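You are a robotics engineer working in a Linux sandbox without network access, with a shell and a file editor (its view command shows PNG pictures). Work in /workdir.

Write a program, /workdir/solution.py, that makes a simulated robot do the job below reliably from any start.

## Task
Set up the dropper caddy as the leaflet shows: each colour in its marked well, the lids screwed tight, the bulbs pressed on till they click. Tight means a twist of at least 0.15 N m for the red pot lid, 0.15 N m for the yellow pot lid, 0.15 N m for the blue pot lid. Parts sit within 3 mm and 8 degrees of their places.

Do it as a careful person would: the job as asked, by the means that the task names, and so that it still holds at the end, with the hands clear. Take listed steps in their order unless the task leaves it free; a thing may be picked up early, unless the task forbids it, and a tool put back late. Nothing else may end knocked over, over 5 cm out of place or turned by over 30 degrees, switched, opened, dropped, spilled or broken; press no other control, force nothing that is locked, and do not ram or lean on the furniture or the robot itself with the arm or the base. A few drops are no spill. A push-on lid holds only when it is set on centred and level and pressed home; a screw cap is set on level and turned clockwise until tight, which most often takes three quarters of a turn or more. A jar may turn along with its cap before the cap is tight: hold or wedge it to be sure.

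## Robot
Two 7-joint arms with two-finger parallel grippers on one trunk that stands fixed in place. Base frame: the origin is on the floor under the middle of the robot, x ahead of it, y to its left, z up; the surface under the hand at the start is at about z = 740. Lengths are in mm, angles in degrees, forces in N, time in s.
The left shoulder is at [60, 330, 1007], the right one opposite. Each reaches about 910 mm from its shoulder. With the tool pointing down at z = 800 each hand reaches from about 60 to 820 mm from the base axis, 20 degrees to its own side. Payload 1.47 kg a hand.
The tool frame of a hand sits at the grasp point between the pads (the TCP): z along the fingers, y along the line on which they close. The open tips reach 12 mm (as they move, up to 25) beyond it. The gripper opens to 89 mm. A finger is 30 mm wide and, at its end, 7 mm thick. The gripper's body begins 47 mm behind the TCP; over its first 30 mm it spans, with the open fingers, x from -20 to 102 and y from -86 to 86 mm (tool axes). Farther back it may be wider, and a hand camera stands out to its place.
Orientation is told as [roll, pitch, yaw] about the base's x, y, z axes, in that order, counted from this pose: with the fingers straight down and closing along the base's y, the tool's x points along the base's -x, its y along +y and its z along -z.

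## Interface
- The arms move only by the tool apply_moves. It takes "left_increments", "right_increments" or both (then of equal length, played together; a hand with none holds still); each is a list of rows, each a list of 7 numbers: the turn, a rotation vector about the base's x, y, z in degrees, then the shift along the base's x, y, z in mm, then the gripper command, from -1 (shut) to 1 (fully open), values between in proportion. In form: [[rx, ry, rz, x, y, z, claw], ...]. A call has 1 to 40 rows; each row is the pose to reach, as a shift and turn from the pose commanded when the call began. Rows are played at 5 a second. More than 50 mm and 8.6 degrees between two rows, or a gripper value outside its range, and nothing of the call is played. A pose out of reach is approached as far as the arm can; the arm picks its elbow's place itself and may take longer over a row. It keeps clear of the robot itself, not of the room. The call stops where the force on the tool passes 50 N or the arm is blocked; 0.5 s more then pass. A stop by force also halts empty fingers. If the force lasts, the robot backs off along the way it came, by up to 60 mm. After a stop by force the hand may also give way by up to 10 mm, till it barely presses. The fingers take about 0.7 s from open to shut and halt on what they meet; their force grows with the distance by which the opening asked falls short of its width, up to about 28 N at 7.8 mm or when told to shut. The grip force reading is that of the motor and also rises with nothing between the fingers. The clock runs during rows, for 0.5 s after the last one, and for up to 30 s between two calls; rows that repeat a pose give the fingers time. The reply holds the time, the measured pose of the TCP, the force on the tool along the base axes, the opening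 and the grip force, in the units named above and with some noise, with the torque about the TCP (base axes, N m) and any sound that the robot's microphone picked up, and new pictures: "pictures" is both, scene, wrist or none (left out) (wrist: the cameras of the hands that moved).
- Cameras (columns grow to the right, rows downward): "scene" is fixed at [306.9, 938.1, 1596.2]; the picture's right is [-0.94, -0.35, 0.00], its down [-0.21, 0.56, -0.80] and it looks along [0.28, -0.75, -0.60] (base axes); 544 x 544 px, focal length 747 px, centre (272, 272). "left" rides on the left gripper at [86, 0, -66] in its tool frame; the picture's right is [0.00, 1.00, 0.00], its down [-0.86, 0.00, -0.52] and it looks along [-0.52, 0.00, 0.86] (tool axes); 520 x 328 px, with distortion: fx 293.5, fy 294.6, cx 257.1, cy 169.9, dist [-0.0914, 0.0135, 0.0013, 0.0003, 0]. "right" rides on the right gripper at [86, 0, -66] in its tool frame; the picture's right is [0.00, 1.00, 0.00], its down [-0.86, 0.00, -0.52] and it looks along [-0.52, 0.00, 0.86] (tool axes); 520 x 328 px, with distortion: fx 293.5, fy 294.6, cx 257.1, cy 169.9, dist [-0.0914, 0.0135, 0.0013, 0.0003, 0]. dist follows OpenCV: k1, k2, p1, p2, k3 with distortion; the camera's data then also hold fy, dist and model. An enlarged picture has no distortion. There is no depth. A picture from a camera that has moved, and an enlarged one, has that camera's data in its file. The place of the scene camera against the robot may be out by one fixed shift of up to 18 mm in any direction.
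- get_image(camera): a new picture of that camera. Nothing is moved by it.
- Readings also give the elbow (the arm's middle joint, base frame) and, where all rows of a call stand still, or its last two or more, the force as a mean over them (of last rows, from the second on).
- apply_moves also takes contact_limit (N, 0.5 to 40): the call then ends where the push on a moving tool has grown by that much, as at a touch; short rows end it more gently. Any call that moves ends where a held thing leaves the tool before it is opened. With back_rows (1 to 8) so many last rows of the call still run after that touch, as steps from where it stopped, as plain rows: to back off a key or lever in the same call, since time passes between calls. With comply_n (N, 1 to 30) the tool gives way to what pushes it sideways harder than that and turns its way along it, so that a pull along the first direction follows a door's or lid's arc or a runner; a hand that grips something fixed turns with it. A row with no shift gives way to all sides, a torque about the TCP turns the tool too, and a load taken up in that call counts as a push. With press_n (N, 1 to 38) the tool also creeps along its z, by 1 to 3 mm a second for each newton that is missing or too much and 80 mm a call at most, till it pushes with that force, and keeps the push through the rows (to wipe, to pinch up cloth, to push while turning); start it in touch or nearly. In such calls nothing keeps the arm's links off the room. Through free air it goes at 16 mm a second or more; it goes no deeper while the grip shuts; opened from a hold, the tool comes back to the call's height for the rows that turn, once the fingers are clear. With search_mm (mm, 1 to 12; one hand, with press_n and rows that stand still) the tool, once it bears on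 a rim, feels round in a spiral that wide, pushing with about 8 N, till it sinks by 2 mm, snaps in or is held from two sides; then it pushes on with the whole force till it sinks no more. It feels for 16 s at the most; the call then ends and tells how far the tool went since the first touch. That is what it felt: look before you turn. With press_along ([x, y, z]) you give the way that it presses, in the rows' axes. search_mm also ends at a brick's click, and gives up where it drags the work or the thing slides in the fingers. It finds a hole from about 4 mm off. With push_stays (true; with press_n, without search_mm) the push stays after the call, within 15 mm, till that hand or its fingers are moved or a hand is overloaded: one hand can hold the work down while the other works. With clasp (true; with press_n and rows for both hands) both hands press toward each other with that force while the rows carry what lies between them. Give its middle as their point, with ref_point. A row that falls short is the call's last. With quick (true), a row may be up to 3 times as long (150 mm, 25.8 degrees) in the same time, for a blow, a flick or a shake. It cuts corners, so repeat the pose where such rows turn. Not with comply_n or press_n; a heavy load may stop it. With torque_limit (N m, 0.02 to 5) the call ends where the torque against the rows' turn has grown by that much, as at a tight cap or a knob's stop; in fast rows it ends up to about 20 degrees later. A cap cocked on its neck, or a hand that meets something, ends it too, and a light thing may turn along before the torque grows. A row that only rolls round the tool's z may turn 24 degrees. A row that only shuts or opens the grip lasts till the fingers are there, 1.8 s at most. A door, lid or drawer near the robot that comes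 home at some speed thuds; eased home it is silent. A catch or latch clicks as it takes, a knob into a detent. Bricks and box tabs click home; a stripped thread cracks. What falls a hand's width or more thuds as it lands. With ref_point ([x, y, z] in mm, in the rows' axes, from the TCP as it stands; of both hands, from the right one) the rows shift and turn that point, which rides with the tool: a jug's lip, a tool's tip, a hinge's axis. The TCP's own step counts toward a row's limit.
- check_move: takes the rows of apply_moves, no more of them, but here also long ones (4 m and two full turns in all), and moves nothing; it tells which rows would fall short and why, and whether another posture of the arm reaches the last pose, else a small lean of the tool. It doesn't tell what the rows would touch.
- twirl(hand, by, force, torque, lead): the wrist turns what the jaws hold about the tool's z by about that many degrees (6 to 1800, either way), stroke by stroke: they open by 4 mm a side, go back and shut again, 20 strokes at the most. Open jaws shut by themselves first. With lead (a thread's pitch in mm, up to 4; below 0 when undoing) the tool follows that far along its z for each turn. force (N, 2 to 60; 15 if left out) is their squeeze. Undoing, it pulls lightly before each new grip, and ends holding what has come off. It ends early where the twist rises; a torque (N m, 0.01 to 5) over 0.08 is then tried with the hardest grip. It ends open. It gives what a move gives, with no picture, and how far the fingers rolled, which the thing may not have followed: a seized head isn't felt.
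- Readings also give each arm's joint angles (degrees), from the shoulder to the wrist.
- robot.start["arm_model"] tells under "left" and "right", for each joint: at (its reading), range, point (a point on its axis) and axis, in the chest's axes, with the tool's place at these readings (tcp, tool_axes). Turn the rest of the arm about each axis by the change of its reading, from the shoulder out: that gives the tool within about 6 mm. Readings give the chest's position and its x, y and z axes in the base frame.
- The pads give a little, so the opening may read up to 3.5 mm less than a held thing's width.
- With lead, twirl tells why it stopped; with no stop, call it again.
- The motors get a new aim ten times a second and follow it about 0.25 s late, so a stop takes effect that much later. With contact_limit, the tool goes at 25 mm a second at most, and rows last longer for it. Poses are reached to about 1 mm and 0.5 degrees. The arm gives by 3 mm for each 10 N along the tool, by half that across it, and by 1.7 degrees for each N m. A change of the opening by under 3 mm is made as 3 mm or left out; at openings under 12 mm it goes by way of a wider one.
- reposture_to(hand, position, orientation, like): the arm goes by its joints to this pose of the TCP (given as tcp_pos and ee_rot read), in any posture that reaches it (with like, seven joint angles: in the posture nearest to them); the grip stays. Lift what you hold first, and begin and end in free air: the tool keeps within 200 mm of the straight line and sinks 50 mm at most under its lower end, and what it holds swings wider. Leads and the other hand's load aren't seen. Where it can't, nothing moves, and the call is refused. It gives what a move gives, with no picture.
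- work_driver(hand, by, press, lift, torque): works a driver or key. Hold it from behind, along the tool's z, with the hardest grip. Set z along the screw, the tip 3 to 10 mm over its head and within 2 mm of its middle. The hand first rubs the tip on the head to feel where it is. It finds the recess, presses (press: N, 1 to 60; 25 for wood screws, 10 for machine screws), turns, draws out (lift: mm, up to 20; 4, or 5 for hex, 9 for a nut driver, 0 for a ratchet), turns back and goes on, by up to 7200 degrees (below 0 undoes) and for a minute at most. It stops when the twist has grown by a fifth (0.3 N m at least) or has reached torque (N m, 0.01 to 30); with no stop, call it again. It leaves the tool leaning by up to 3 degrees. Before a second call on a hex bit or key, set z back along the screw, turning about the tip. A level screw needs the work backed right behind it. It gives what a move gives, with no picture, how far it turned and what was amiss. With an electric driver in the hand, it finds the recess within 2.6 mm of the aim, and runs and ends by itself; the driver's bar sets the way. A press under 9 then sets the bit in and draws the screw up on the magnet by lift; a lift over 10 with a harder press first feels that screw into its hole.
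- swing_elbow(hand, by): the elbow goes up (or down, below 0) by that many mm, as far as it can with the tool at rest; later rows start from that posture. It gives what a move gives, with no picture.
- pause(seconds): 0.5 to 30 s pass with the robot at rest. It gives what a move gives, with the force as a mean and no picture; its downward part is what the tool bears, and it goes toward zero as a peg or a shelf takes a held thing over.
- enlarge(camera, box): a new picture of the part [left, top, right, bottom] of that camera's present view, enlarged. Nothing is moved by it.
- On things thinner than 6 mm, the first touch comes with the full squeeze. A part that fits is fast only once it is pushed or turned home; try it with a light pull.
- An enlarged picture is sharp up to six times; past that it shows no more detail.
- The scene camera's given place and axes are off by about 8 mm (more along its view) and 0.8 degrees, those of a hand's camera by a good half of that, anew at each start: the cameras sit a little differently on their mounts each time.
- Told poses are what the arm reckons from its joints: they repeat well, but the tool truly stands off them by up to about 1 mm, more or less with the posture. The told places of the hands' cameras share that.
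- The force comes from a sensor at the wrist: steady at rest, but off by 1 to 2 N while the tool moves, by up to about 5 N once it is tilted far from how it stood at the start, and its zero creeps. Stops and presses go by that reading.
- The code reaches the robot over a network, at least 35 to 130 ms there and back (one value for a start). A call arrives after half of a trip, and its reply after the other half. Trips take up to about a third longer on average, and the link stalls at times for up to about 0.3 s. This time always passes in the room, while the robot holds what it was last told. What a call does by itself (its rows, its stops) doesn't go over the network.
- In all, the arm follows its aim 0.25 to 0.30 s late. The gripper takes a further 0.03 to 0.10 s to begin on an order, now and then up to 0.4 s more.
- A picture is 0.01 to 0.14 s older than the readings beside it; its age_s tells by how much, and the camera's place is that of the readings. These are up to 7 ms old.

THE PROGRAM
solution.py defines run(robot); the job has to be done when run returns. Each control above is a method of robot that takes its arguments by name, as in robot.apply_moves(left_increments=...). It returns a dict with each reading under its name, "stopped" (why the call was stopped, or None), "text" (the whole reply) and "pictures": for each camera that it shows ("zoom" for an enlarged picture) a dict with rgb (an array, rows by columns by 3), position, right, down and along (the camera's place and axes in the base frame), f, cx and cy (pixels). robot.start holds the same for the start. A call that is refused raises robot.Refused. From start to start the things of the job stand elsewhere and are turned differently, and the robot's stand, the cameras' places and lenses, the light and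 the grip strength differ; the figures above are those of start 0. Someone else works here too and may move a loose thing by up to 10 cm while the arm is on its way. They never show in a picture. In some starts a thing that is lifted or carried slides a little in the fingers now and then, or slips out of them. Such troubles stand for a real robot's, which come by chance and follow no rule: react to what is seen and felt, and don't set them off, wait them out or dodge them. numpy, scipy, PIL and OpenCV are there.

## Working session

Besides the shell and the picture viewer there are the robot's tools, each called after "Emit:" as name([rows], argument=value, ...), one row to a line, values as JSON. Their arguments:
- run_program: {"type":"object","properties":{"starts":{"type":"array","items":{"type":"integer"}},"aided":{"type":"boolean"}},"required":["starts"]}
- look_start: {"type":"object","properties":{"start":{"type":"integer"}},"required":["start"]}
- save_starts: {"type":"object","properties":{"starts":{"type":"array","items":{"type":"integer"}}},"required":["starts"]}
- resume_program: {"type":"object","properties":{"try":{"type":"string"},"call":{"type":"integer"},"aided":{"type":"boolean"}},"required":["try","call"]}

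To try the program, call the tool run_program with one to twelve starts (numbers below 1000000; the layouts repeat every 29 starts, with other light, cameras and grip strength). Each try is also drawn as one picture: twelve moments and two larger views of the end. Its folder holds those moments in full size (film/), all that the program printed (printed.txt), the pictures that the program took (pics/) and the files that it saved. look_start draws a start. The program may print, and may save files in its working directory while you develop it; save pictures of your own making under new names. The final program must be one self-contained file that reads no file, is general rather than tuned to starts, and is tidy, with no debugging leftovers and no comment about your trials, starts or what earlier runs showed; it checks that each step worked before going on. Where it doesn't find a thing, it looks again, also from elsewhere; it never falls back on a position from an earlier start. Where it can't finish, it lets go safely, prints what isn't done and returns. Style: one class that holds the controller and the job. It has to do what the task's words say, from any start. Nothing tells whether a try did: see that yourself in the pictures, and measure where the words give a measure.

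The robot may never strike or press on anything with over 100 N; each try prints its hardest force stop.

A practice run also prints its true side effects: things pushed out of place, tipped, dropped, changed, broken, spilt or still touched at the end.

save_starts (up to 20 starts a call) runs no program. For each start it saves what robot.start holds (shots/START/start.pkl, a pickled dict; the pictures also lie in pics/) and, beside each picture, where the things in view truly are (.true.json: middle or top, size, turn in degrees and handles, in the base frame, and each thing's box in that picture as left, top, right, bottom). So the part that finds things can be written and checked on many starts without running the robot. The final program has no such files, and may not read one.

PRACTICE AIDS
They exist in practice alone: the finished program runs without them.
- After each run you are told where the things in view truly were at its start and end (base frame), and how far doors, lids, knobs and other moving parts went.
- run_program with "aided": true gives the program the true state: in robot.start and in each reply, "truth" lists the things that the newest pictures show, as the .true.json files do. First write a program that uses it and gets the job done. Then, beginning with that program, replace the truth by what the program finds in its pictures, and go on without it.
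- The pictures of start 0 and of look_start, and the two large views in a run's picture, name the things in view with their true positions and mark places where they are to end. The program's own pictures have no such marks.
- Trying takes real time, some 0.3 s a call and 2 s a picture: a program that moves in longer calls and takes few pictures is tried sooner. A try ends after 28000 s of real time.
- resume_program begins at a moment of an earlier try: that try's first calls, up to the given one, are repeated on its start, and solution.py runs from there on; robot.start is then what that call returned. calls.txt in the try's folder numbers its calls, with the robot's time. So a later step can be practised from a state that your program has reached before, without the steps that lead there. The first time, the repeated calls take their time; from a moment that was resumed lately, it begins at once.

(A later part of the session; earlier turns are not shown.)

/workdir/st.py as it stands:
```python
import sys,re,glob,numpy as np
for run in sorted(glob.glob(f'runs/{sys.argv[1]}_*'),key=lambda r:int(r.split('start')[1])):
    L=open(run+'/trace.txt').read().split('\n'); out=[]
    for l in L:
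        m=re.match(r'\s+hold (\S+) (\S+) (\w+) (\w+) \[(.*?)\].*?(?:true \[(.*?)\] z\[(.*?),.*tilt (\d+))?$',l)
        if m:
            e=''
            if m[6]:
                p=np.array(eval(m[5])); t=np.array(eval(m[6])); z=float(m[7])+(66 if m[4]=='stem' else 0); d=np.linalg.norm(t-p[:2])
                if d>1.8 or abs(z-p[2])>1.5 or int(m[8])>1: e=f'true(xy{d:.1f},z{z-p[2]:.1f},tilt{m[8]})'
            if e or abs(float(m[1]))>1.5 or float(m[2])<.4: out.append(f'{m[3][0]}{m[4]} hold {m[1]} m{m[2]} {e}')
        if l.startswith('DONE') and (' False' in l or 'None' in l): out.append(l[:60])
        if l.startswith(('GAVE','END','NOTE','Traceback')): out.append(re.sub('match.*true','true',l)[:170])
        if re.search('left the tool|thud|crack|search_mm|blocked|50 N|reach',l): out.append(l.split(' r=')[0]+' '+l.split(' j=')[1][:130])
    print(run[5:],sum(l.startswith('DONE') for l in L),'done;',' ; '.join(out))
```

```bash
cd /workdir && python3 st.py 018 | cut -c1-700
```

```text
018_start0 12 done; rpot hold -4.9 m0.63 true(xy0.1,z-5.7,tilt0) ; #73 apply l t=136.2 p=[646.7, -10.1, 805.0] [23, 52, 12, 67, -11, 62, 27] {'press_along': [0, 0, -1], 'press_n': 10, 'search_mm': 5} the left tool went since the first touch: ; ylid hold 1.7 m0.76  ; ybulb hold 0.2 m0.49 true(xy2.4,z0.1,tilt0)
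018_start12 12 done; bpot hold -5.0 m0.66 true(xy0.0,z-4.2,tilt0) ; bstem hold -2.8 m0.64 true(xy1.0,z-2.1,tilt0) ; ybulb hold -1.1 m0.59 true(xy2.0,z0.4,tilt0)
018_start13 12 done; #63 apply l t=126.2 p=[495.2, 106.2, 807.5] [42, 14, -13, 133, -3, 25, 28] {'press_along': [0, 0, -1], 'press_n': 10, 'search_mm': 5} the left tool went since the first touch
018_start14 12 done; #44 apply l t=93.2 p=[484.4, 15.0, 803.9] [26, 24, 11, 114, -7, 43, 35] {'press_along': [0, 0, -1], 'press_n': 10, 'search_mm': 5} the left tool went since the first touch: ; #161 apply l t=308.5 p=[654.8, -4.7, 838.4] [24, 51, 10, 63, -8, 66, 3] {'press_along': [0, 0, -1], 'press_n': 10, 'search_mm': 5} the left tool went since the first touch: [ ; bbulb hold -2.5 m0.64 true(xy0.3,z-2.8,tilt0)
018_start15 12 done; bbulb hold -2.0 m0.73 
018_start16 12 done; ypot hold 1.2 m0.78 true(xy2.0,z0.9,tilt0) ; rlid hold 0.1 m0.73 true(xy2.7,z0.8,tilt0) ; ylid hold 0.4 m0.82 true(xy2.5,z-0.5,tilt0) ; blid hold 0.2 m0.8 true(xy2.2,z0.2,tilt0)
018_start17 12 done; #44 apply l t=91.6 p=[635.8, 30.8, 804.7] [13, 47, 21, 79, -18, 57, 17] {'press_along': [0, 0, -1], 'press_n': 10, 'search_mm': 5} the left tool went since the first touch: ; ypot hold 1.7 m0.63 
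018_start18 12 done; #44 apply l t=88.1 p=[594.8, 78.7, 804.2] [-2, 39, 32, 96, -26, 52, 30] {'press_along': [0, 0, -1], 'press_n': 10, 'search_mm': 5} the left tool went since the first touch: ; rlid hold 0.2 m0.82 true(xy1.8,z0.0,tilt0) ; #159 apply l t=307.5 p=[562.2, -88.4, 838.6] [22, 46, 27, 76, -21, 62, 11] {'press_along': [0, 0, -1], 'press_n': 10, 'search_mm': 5} the left tool went since the first touch:
018_start19 12 done; #74 apply l t=142.0 p=[632.9, -9.2, 838.0] [23, 45, 11, 74, -8, 59, 0] {'press_along': [0, 0, -1], 'press_n': 10, 'search_mm': 5} the left tool went since the first touch: [ ; blid hold 0.5 m0.77 true(xy3.0,z0.4,tilt0) ; #144 apply l t=295.6 p=[464.4, 26.4, 837.8] [18, 16, 19, 121, -8, 42, 5] {'press_along': [0, 0, -1], 'press_n': 10, 'search_mm': 5} the left tool went since the first touch: 
018_start31 12 done; rpot hold -1.3 m0.69 true(xy0.5,z-1.9,tilt0) ; rlid hold 0.4 m0.79 true(xy1.8,z-0.7,tilt0) ; rbulb hold -1.2 m0.63 true(xy2.1,z0.0,tilt1) ; ybulb hold -1.8 m0.55 
018_start35 12 done; 
018_start36 12 done; rpot hold -3.5 m0.73 true(xy0.5,z-4.1,tilt0) ; ypot hold -5.2 m0.71 true(xy0.5,z-6.4,tilt1) ; blid hold 0.6 m0.74 true(xy1.9,z0.4,tilt0) ; ybulb hold -4.9 m0.5 true(xy0.4,z-4.8,tilt0)
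```

View /workdir/runs/018_start0/film.png

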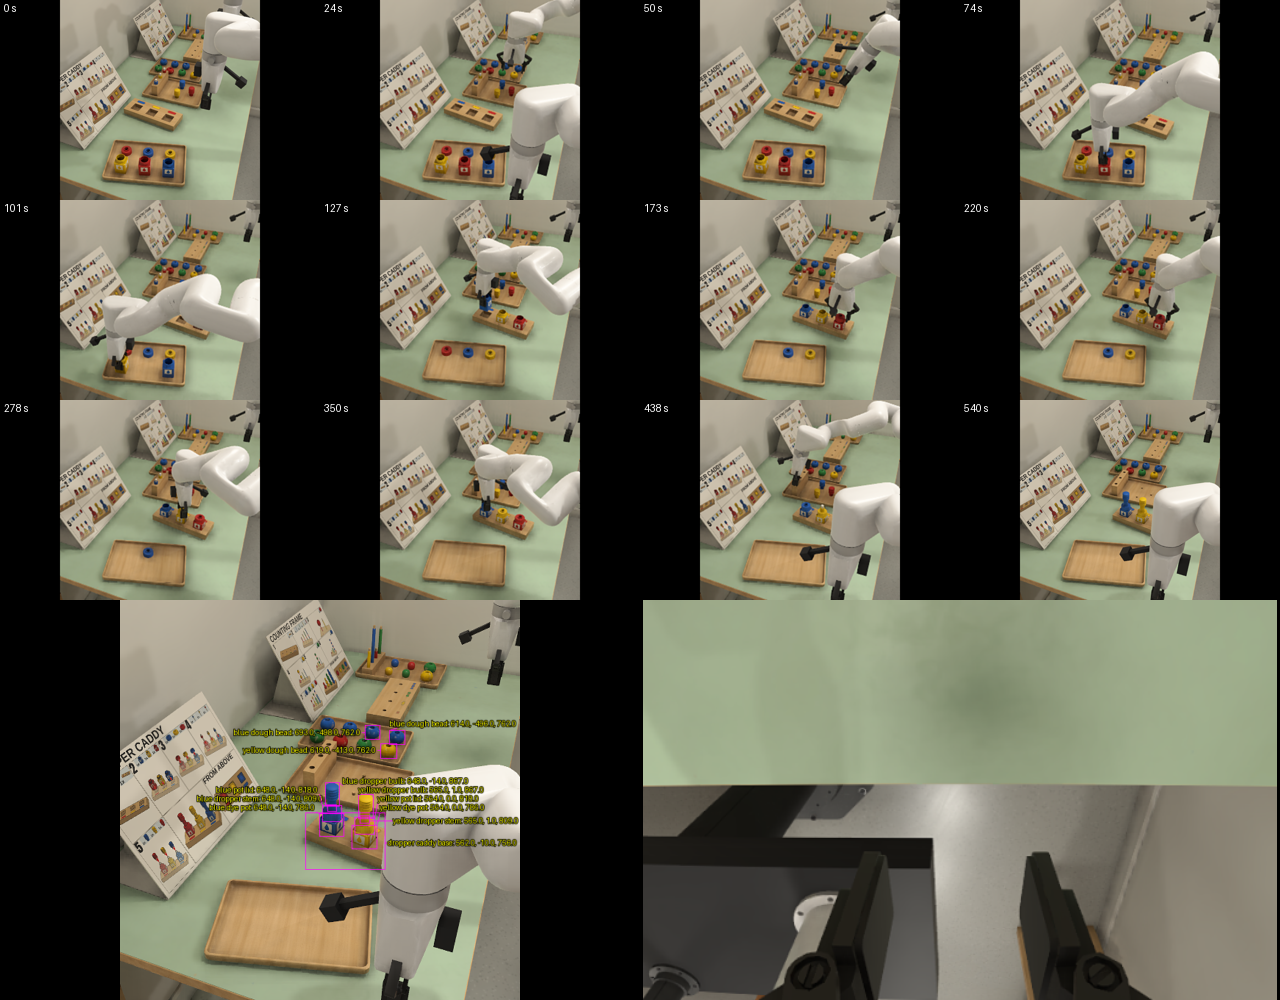

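```bash
cd /workdir; cat > s2.py <<'E'
import sys,re,glob,numpy as np
for run in sorted(glob.glob(f'runs/{sys.argv[1]}_*'),key=lambda r:int(r.split('start')[1])):
    L=open(run+'/trace.txt').read().split('\n'); tot=[];tq=[];pr=[];g=[];ver=[];went=[];last=None;sn=[]
    for i,l in enumerate(L):
        if l.startswith('  total'): last=l.split()[1]
        if l.startswith("DONE ('lid'"):
            tot.append(last); k=[x for x in L[i-8:i] if 'T=[' in x and 'w=4' in x]; tq.append(re.search(r'T=\[.*?, .*?, (.*?)\]',k[-1])[1] if k else '?')
        if 'snap' in l and 'heard' in l: sn.append(re.search(r"press_n': (\d+)",l)[1] if 'press_n' in l else 'touch')
        if l.startswith('DONE'): ver.append(l.split()[-1][:3])
        m=re.search(r'first touch: (.{0,60})',l)
        if m: went.append(m[1])
        m=re.search(r' g=([\d.]+)',l)
        if m: g.append(float(m[1]))
    print(run[9:],'tot',*tot,'tq',*tq,'snap',*sn,'g',max(g),'ver',*ver); 
    for w in went: print('      ',w)
E
python3 s2.py 018; grep -n -B12 "^#44 " runs/018_start18/trace.txt | cut -c1-220
```

```text
start0 tot 601 525 528 tq 0.39 0.27 0.27 snap 22 22 22 g 28.4 ver 0.6 0.5 1.3 1.0 0.4 0.8 0.9 0.2 0.8 0.5 0.0 0.9
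       [-0.7, 0.9, -17.1] | stopped in row 6 (left hand): it sank a
start12 tot 528 526 525 tq 0.39 0.27 0.28 snap 22 22 22 g 28.5 ver 0.6 0.3 0.3 0.5 0.5 0.9 0.1 0.8 0.5 1.4 0.5 1.3
start13 tot 527 526 526 tq 0.27 0.41 0.47 snap 22 22 22 g 28.6 ver 0.6 0.8 0.7 0.2 0.5 1.2 0.4 0.5 0.3 0.7 1.3 0.9
       [-0.3, 0.9, -17.0] | stopped in row 6 (left hand): it sank a
start14 tot 523 526 526 tq 0.27 0.27 0.27 snap 22 22 22 g 28.5 ver 1.0 0.0 0.3 1.0 0.6 0.0 0.2 0.6 0.4 0.5 0.6 0.7
       [-1.4, 0.2, -17.2] | stopped in row 6 (left hand): it sank a
       [-0.9, 0.3, -6.9] | stopped in row 6 (left hand): it sank an
start15 tot 525 525 526 tq 0.27 0.29 0.28 snap 22 22 22 g 28.6 ver 1.0 1.0 0.4 0.4 0.4 0.7 0.2 0.2 0.2 0.5 0.9 0.0
start16 tot 643 525 529 tq 0.41 0.45 0.47 snap 22 22 22 g 28.7 ver 0.9 0.4 1.0 0.9 0.4 0.6 0.9 0.4 0.3 1.9 1.4 0.7
start17 tot 524 527 526 tq 0.34 0.27 0.27 snap 22 22 22 g 28.5 ver 0.1 0.8 0.3 1.0 1.6 0.4 0.5 0.5 0.4 0.2 1.4 1.9
       [-0.7, 0.1, -17.5] | stopped in row 6 (left hand): it sank a
start18 tot 525 525 525 tq 0.4 0.35 0.27 snap 22 22 22 g 28.5 ver 0.9 0.8 0.6 0.9 0.9 0.8 0.7 0.7 0.8 0.2 0.3 0.8
       [-1.0, 0.9, -17.5] | stopped in row 6 (left hand): it sank a
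       [-1.6, 1.6, -7.3] | stopped in row 6 (left hand): it sank an
start19 tot 529 529 527 tq 0.27 0.38 0.36 snap 22 22 22 g 28.6 ver 0.8 0.9 0.7 1.7 1.2 0.8 1.4 0.4 0.3 1.4 1.9 1.4
       [1.1, 2.1, -5.6]
       [-2.3, 0.7, -5.9] | stopped in row 6 (left hand): it sank an
start31 tot 526 527 525 tq 0.27 0.29 0.27 snap 22 22 22 g 28.3 ver 0.1 0.1 0.2 0.5 0.3 0.2 0.4 0.1 0.4 0.5 1.2 1.0
start35 tot 525 530 527 tq 0.38 0.41 0.3 snap 22 22 22 g 28.6 ver 1.4 0.6 0.2 0.7 1.2 0.6 0.2 0.1 0.4 0.3 1.1 0.3
start36 tot 526 526 526 tq 0.29 0.27 0.28 snap 22 22 22 g 28.7 ver 1.1 1.2 0.5 0.1 0.9 0.5 0.8 0.8 0.5 1.1 0.9 1.0
77-#36 apply l t=73.5 p=[522.9, 305.5, 797.2] r=[-0.1, -0.1, -173.3] F=[0.32, 0.2, 0.02] T=[-0.03, 0.04, 0.0] w=44.0 g=27.7 j=[-26, 17, 29, 129, -14, 37, 20]  
78-#37 apply l t=77.0 p=[595.2, 78.5, 860.7] r=[-0.2, 0.2, 170.3] F=[0.45, -0.06, -0.34] T=[-0.04, 0.01, 0.0] w=44.0 g=27.9 j=[-2, 34, 34, 95, -22, 58, 29]  
79-#38 snap left view 15
80-   fit  caddy [570.9, -4.5, 772.0] yaw -100.1 tilt 0.0 match 0.89 seen 0.61 true [572.0, -3.0] z[740.0, 772.0] yaw -100.0 tilt 0
81-#39 snap left view 16
82-   fit red pot [595.6, 78.6, 808.1] yaw -9.7 tilt 0.3 match 0.65 seen 0.84 true [597.0, 78.0] z[808.0, 877.0] yaw -100.0 tilt 0
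83-   hold -0.4 0.65 red pot [595.6, 78.6, 808.5] yaw -9.7 tilt 0.3 match 0.93 seen 0.73 true [597.0, 78.0] z[808.0, 877.0] yaw -100.0 tilt 0
84-#40 apply l t=79.8 p=[595.7, 77.4, 827.8] r=[0.2, -0.5, 169.8] F=[0.5, 0.0, 0.0] T=[0.0, 0.07, 0.0] w=44.0 g=27.8 j=[-3, 38, 34, 95, -24, 56, 30] {'contact_limit': 4} 
85-#41 snap left view 17
86-   fit  caddy [570.5, -4.2, 772.0] yaw -100.1 tilt 0.0 match 0.88 seen 0.41 true [572.0, -3.0] z[740.0, 772.0] yaw -100.0 tilt 0
87-#42 apply l t=81.5 p=[595.6, 77.9, 821.5] r=[0.0, -0.4, 169.9] F=[0.0, 0.4, 0.1] T=[0.0, 0.05, 0.01] w=44.0 g=28.5 j=[-2, 38, 34, 95, -25, 55, 30] {'contact_limit': 4} stopped in row 4 (left hand): TOUCH; 's line, as 
88-#43 apply l t=83.4 p=[595.8, 77.6, 821.7] r=[0.0, -0.3, 170.0] F=[-2.71, 1.86, 5.45] T=[0.05, 0.08, 0.08] w=44.0 g=27.3 j=[-2, 38, 34, 95, -25, 55, 30] {'press_along': [0, 0, -1], 'press_n': 6} 
89:#44 apply l t=88.1 p=[594.8, 78.7, 804.2] r=[-0.2, -0.2, 169.1] F=[-2.17, 2.73, 6.16] T=[0.0, -0.01, 0.02] w=44.0 g=27.6 j=[-2, 39, 32, 96, -26, 52, 30] {'press_along': [0, 0, -1], 'press_n': 10, 'search_mm': 5} the l
```

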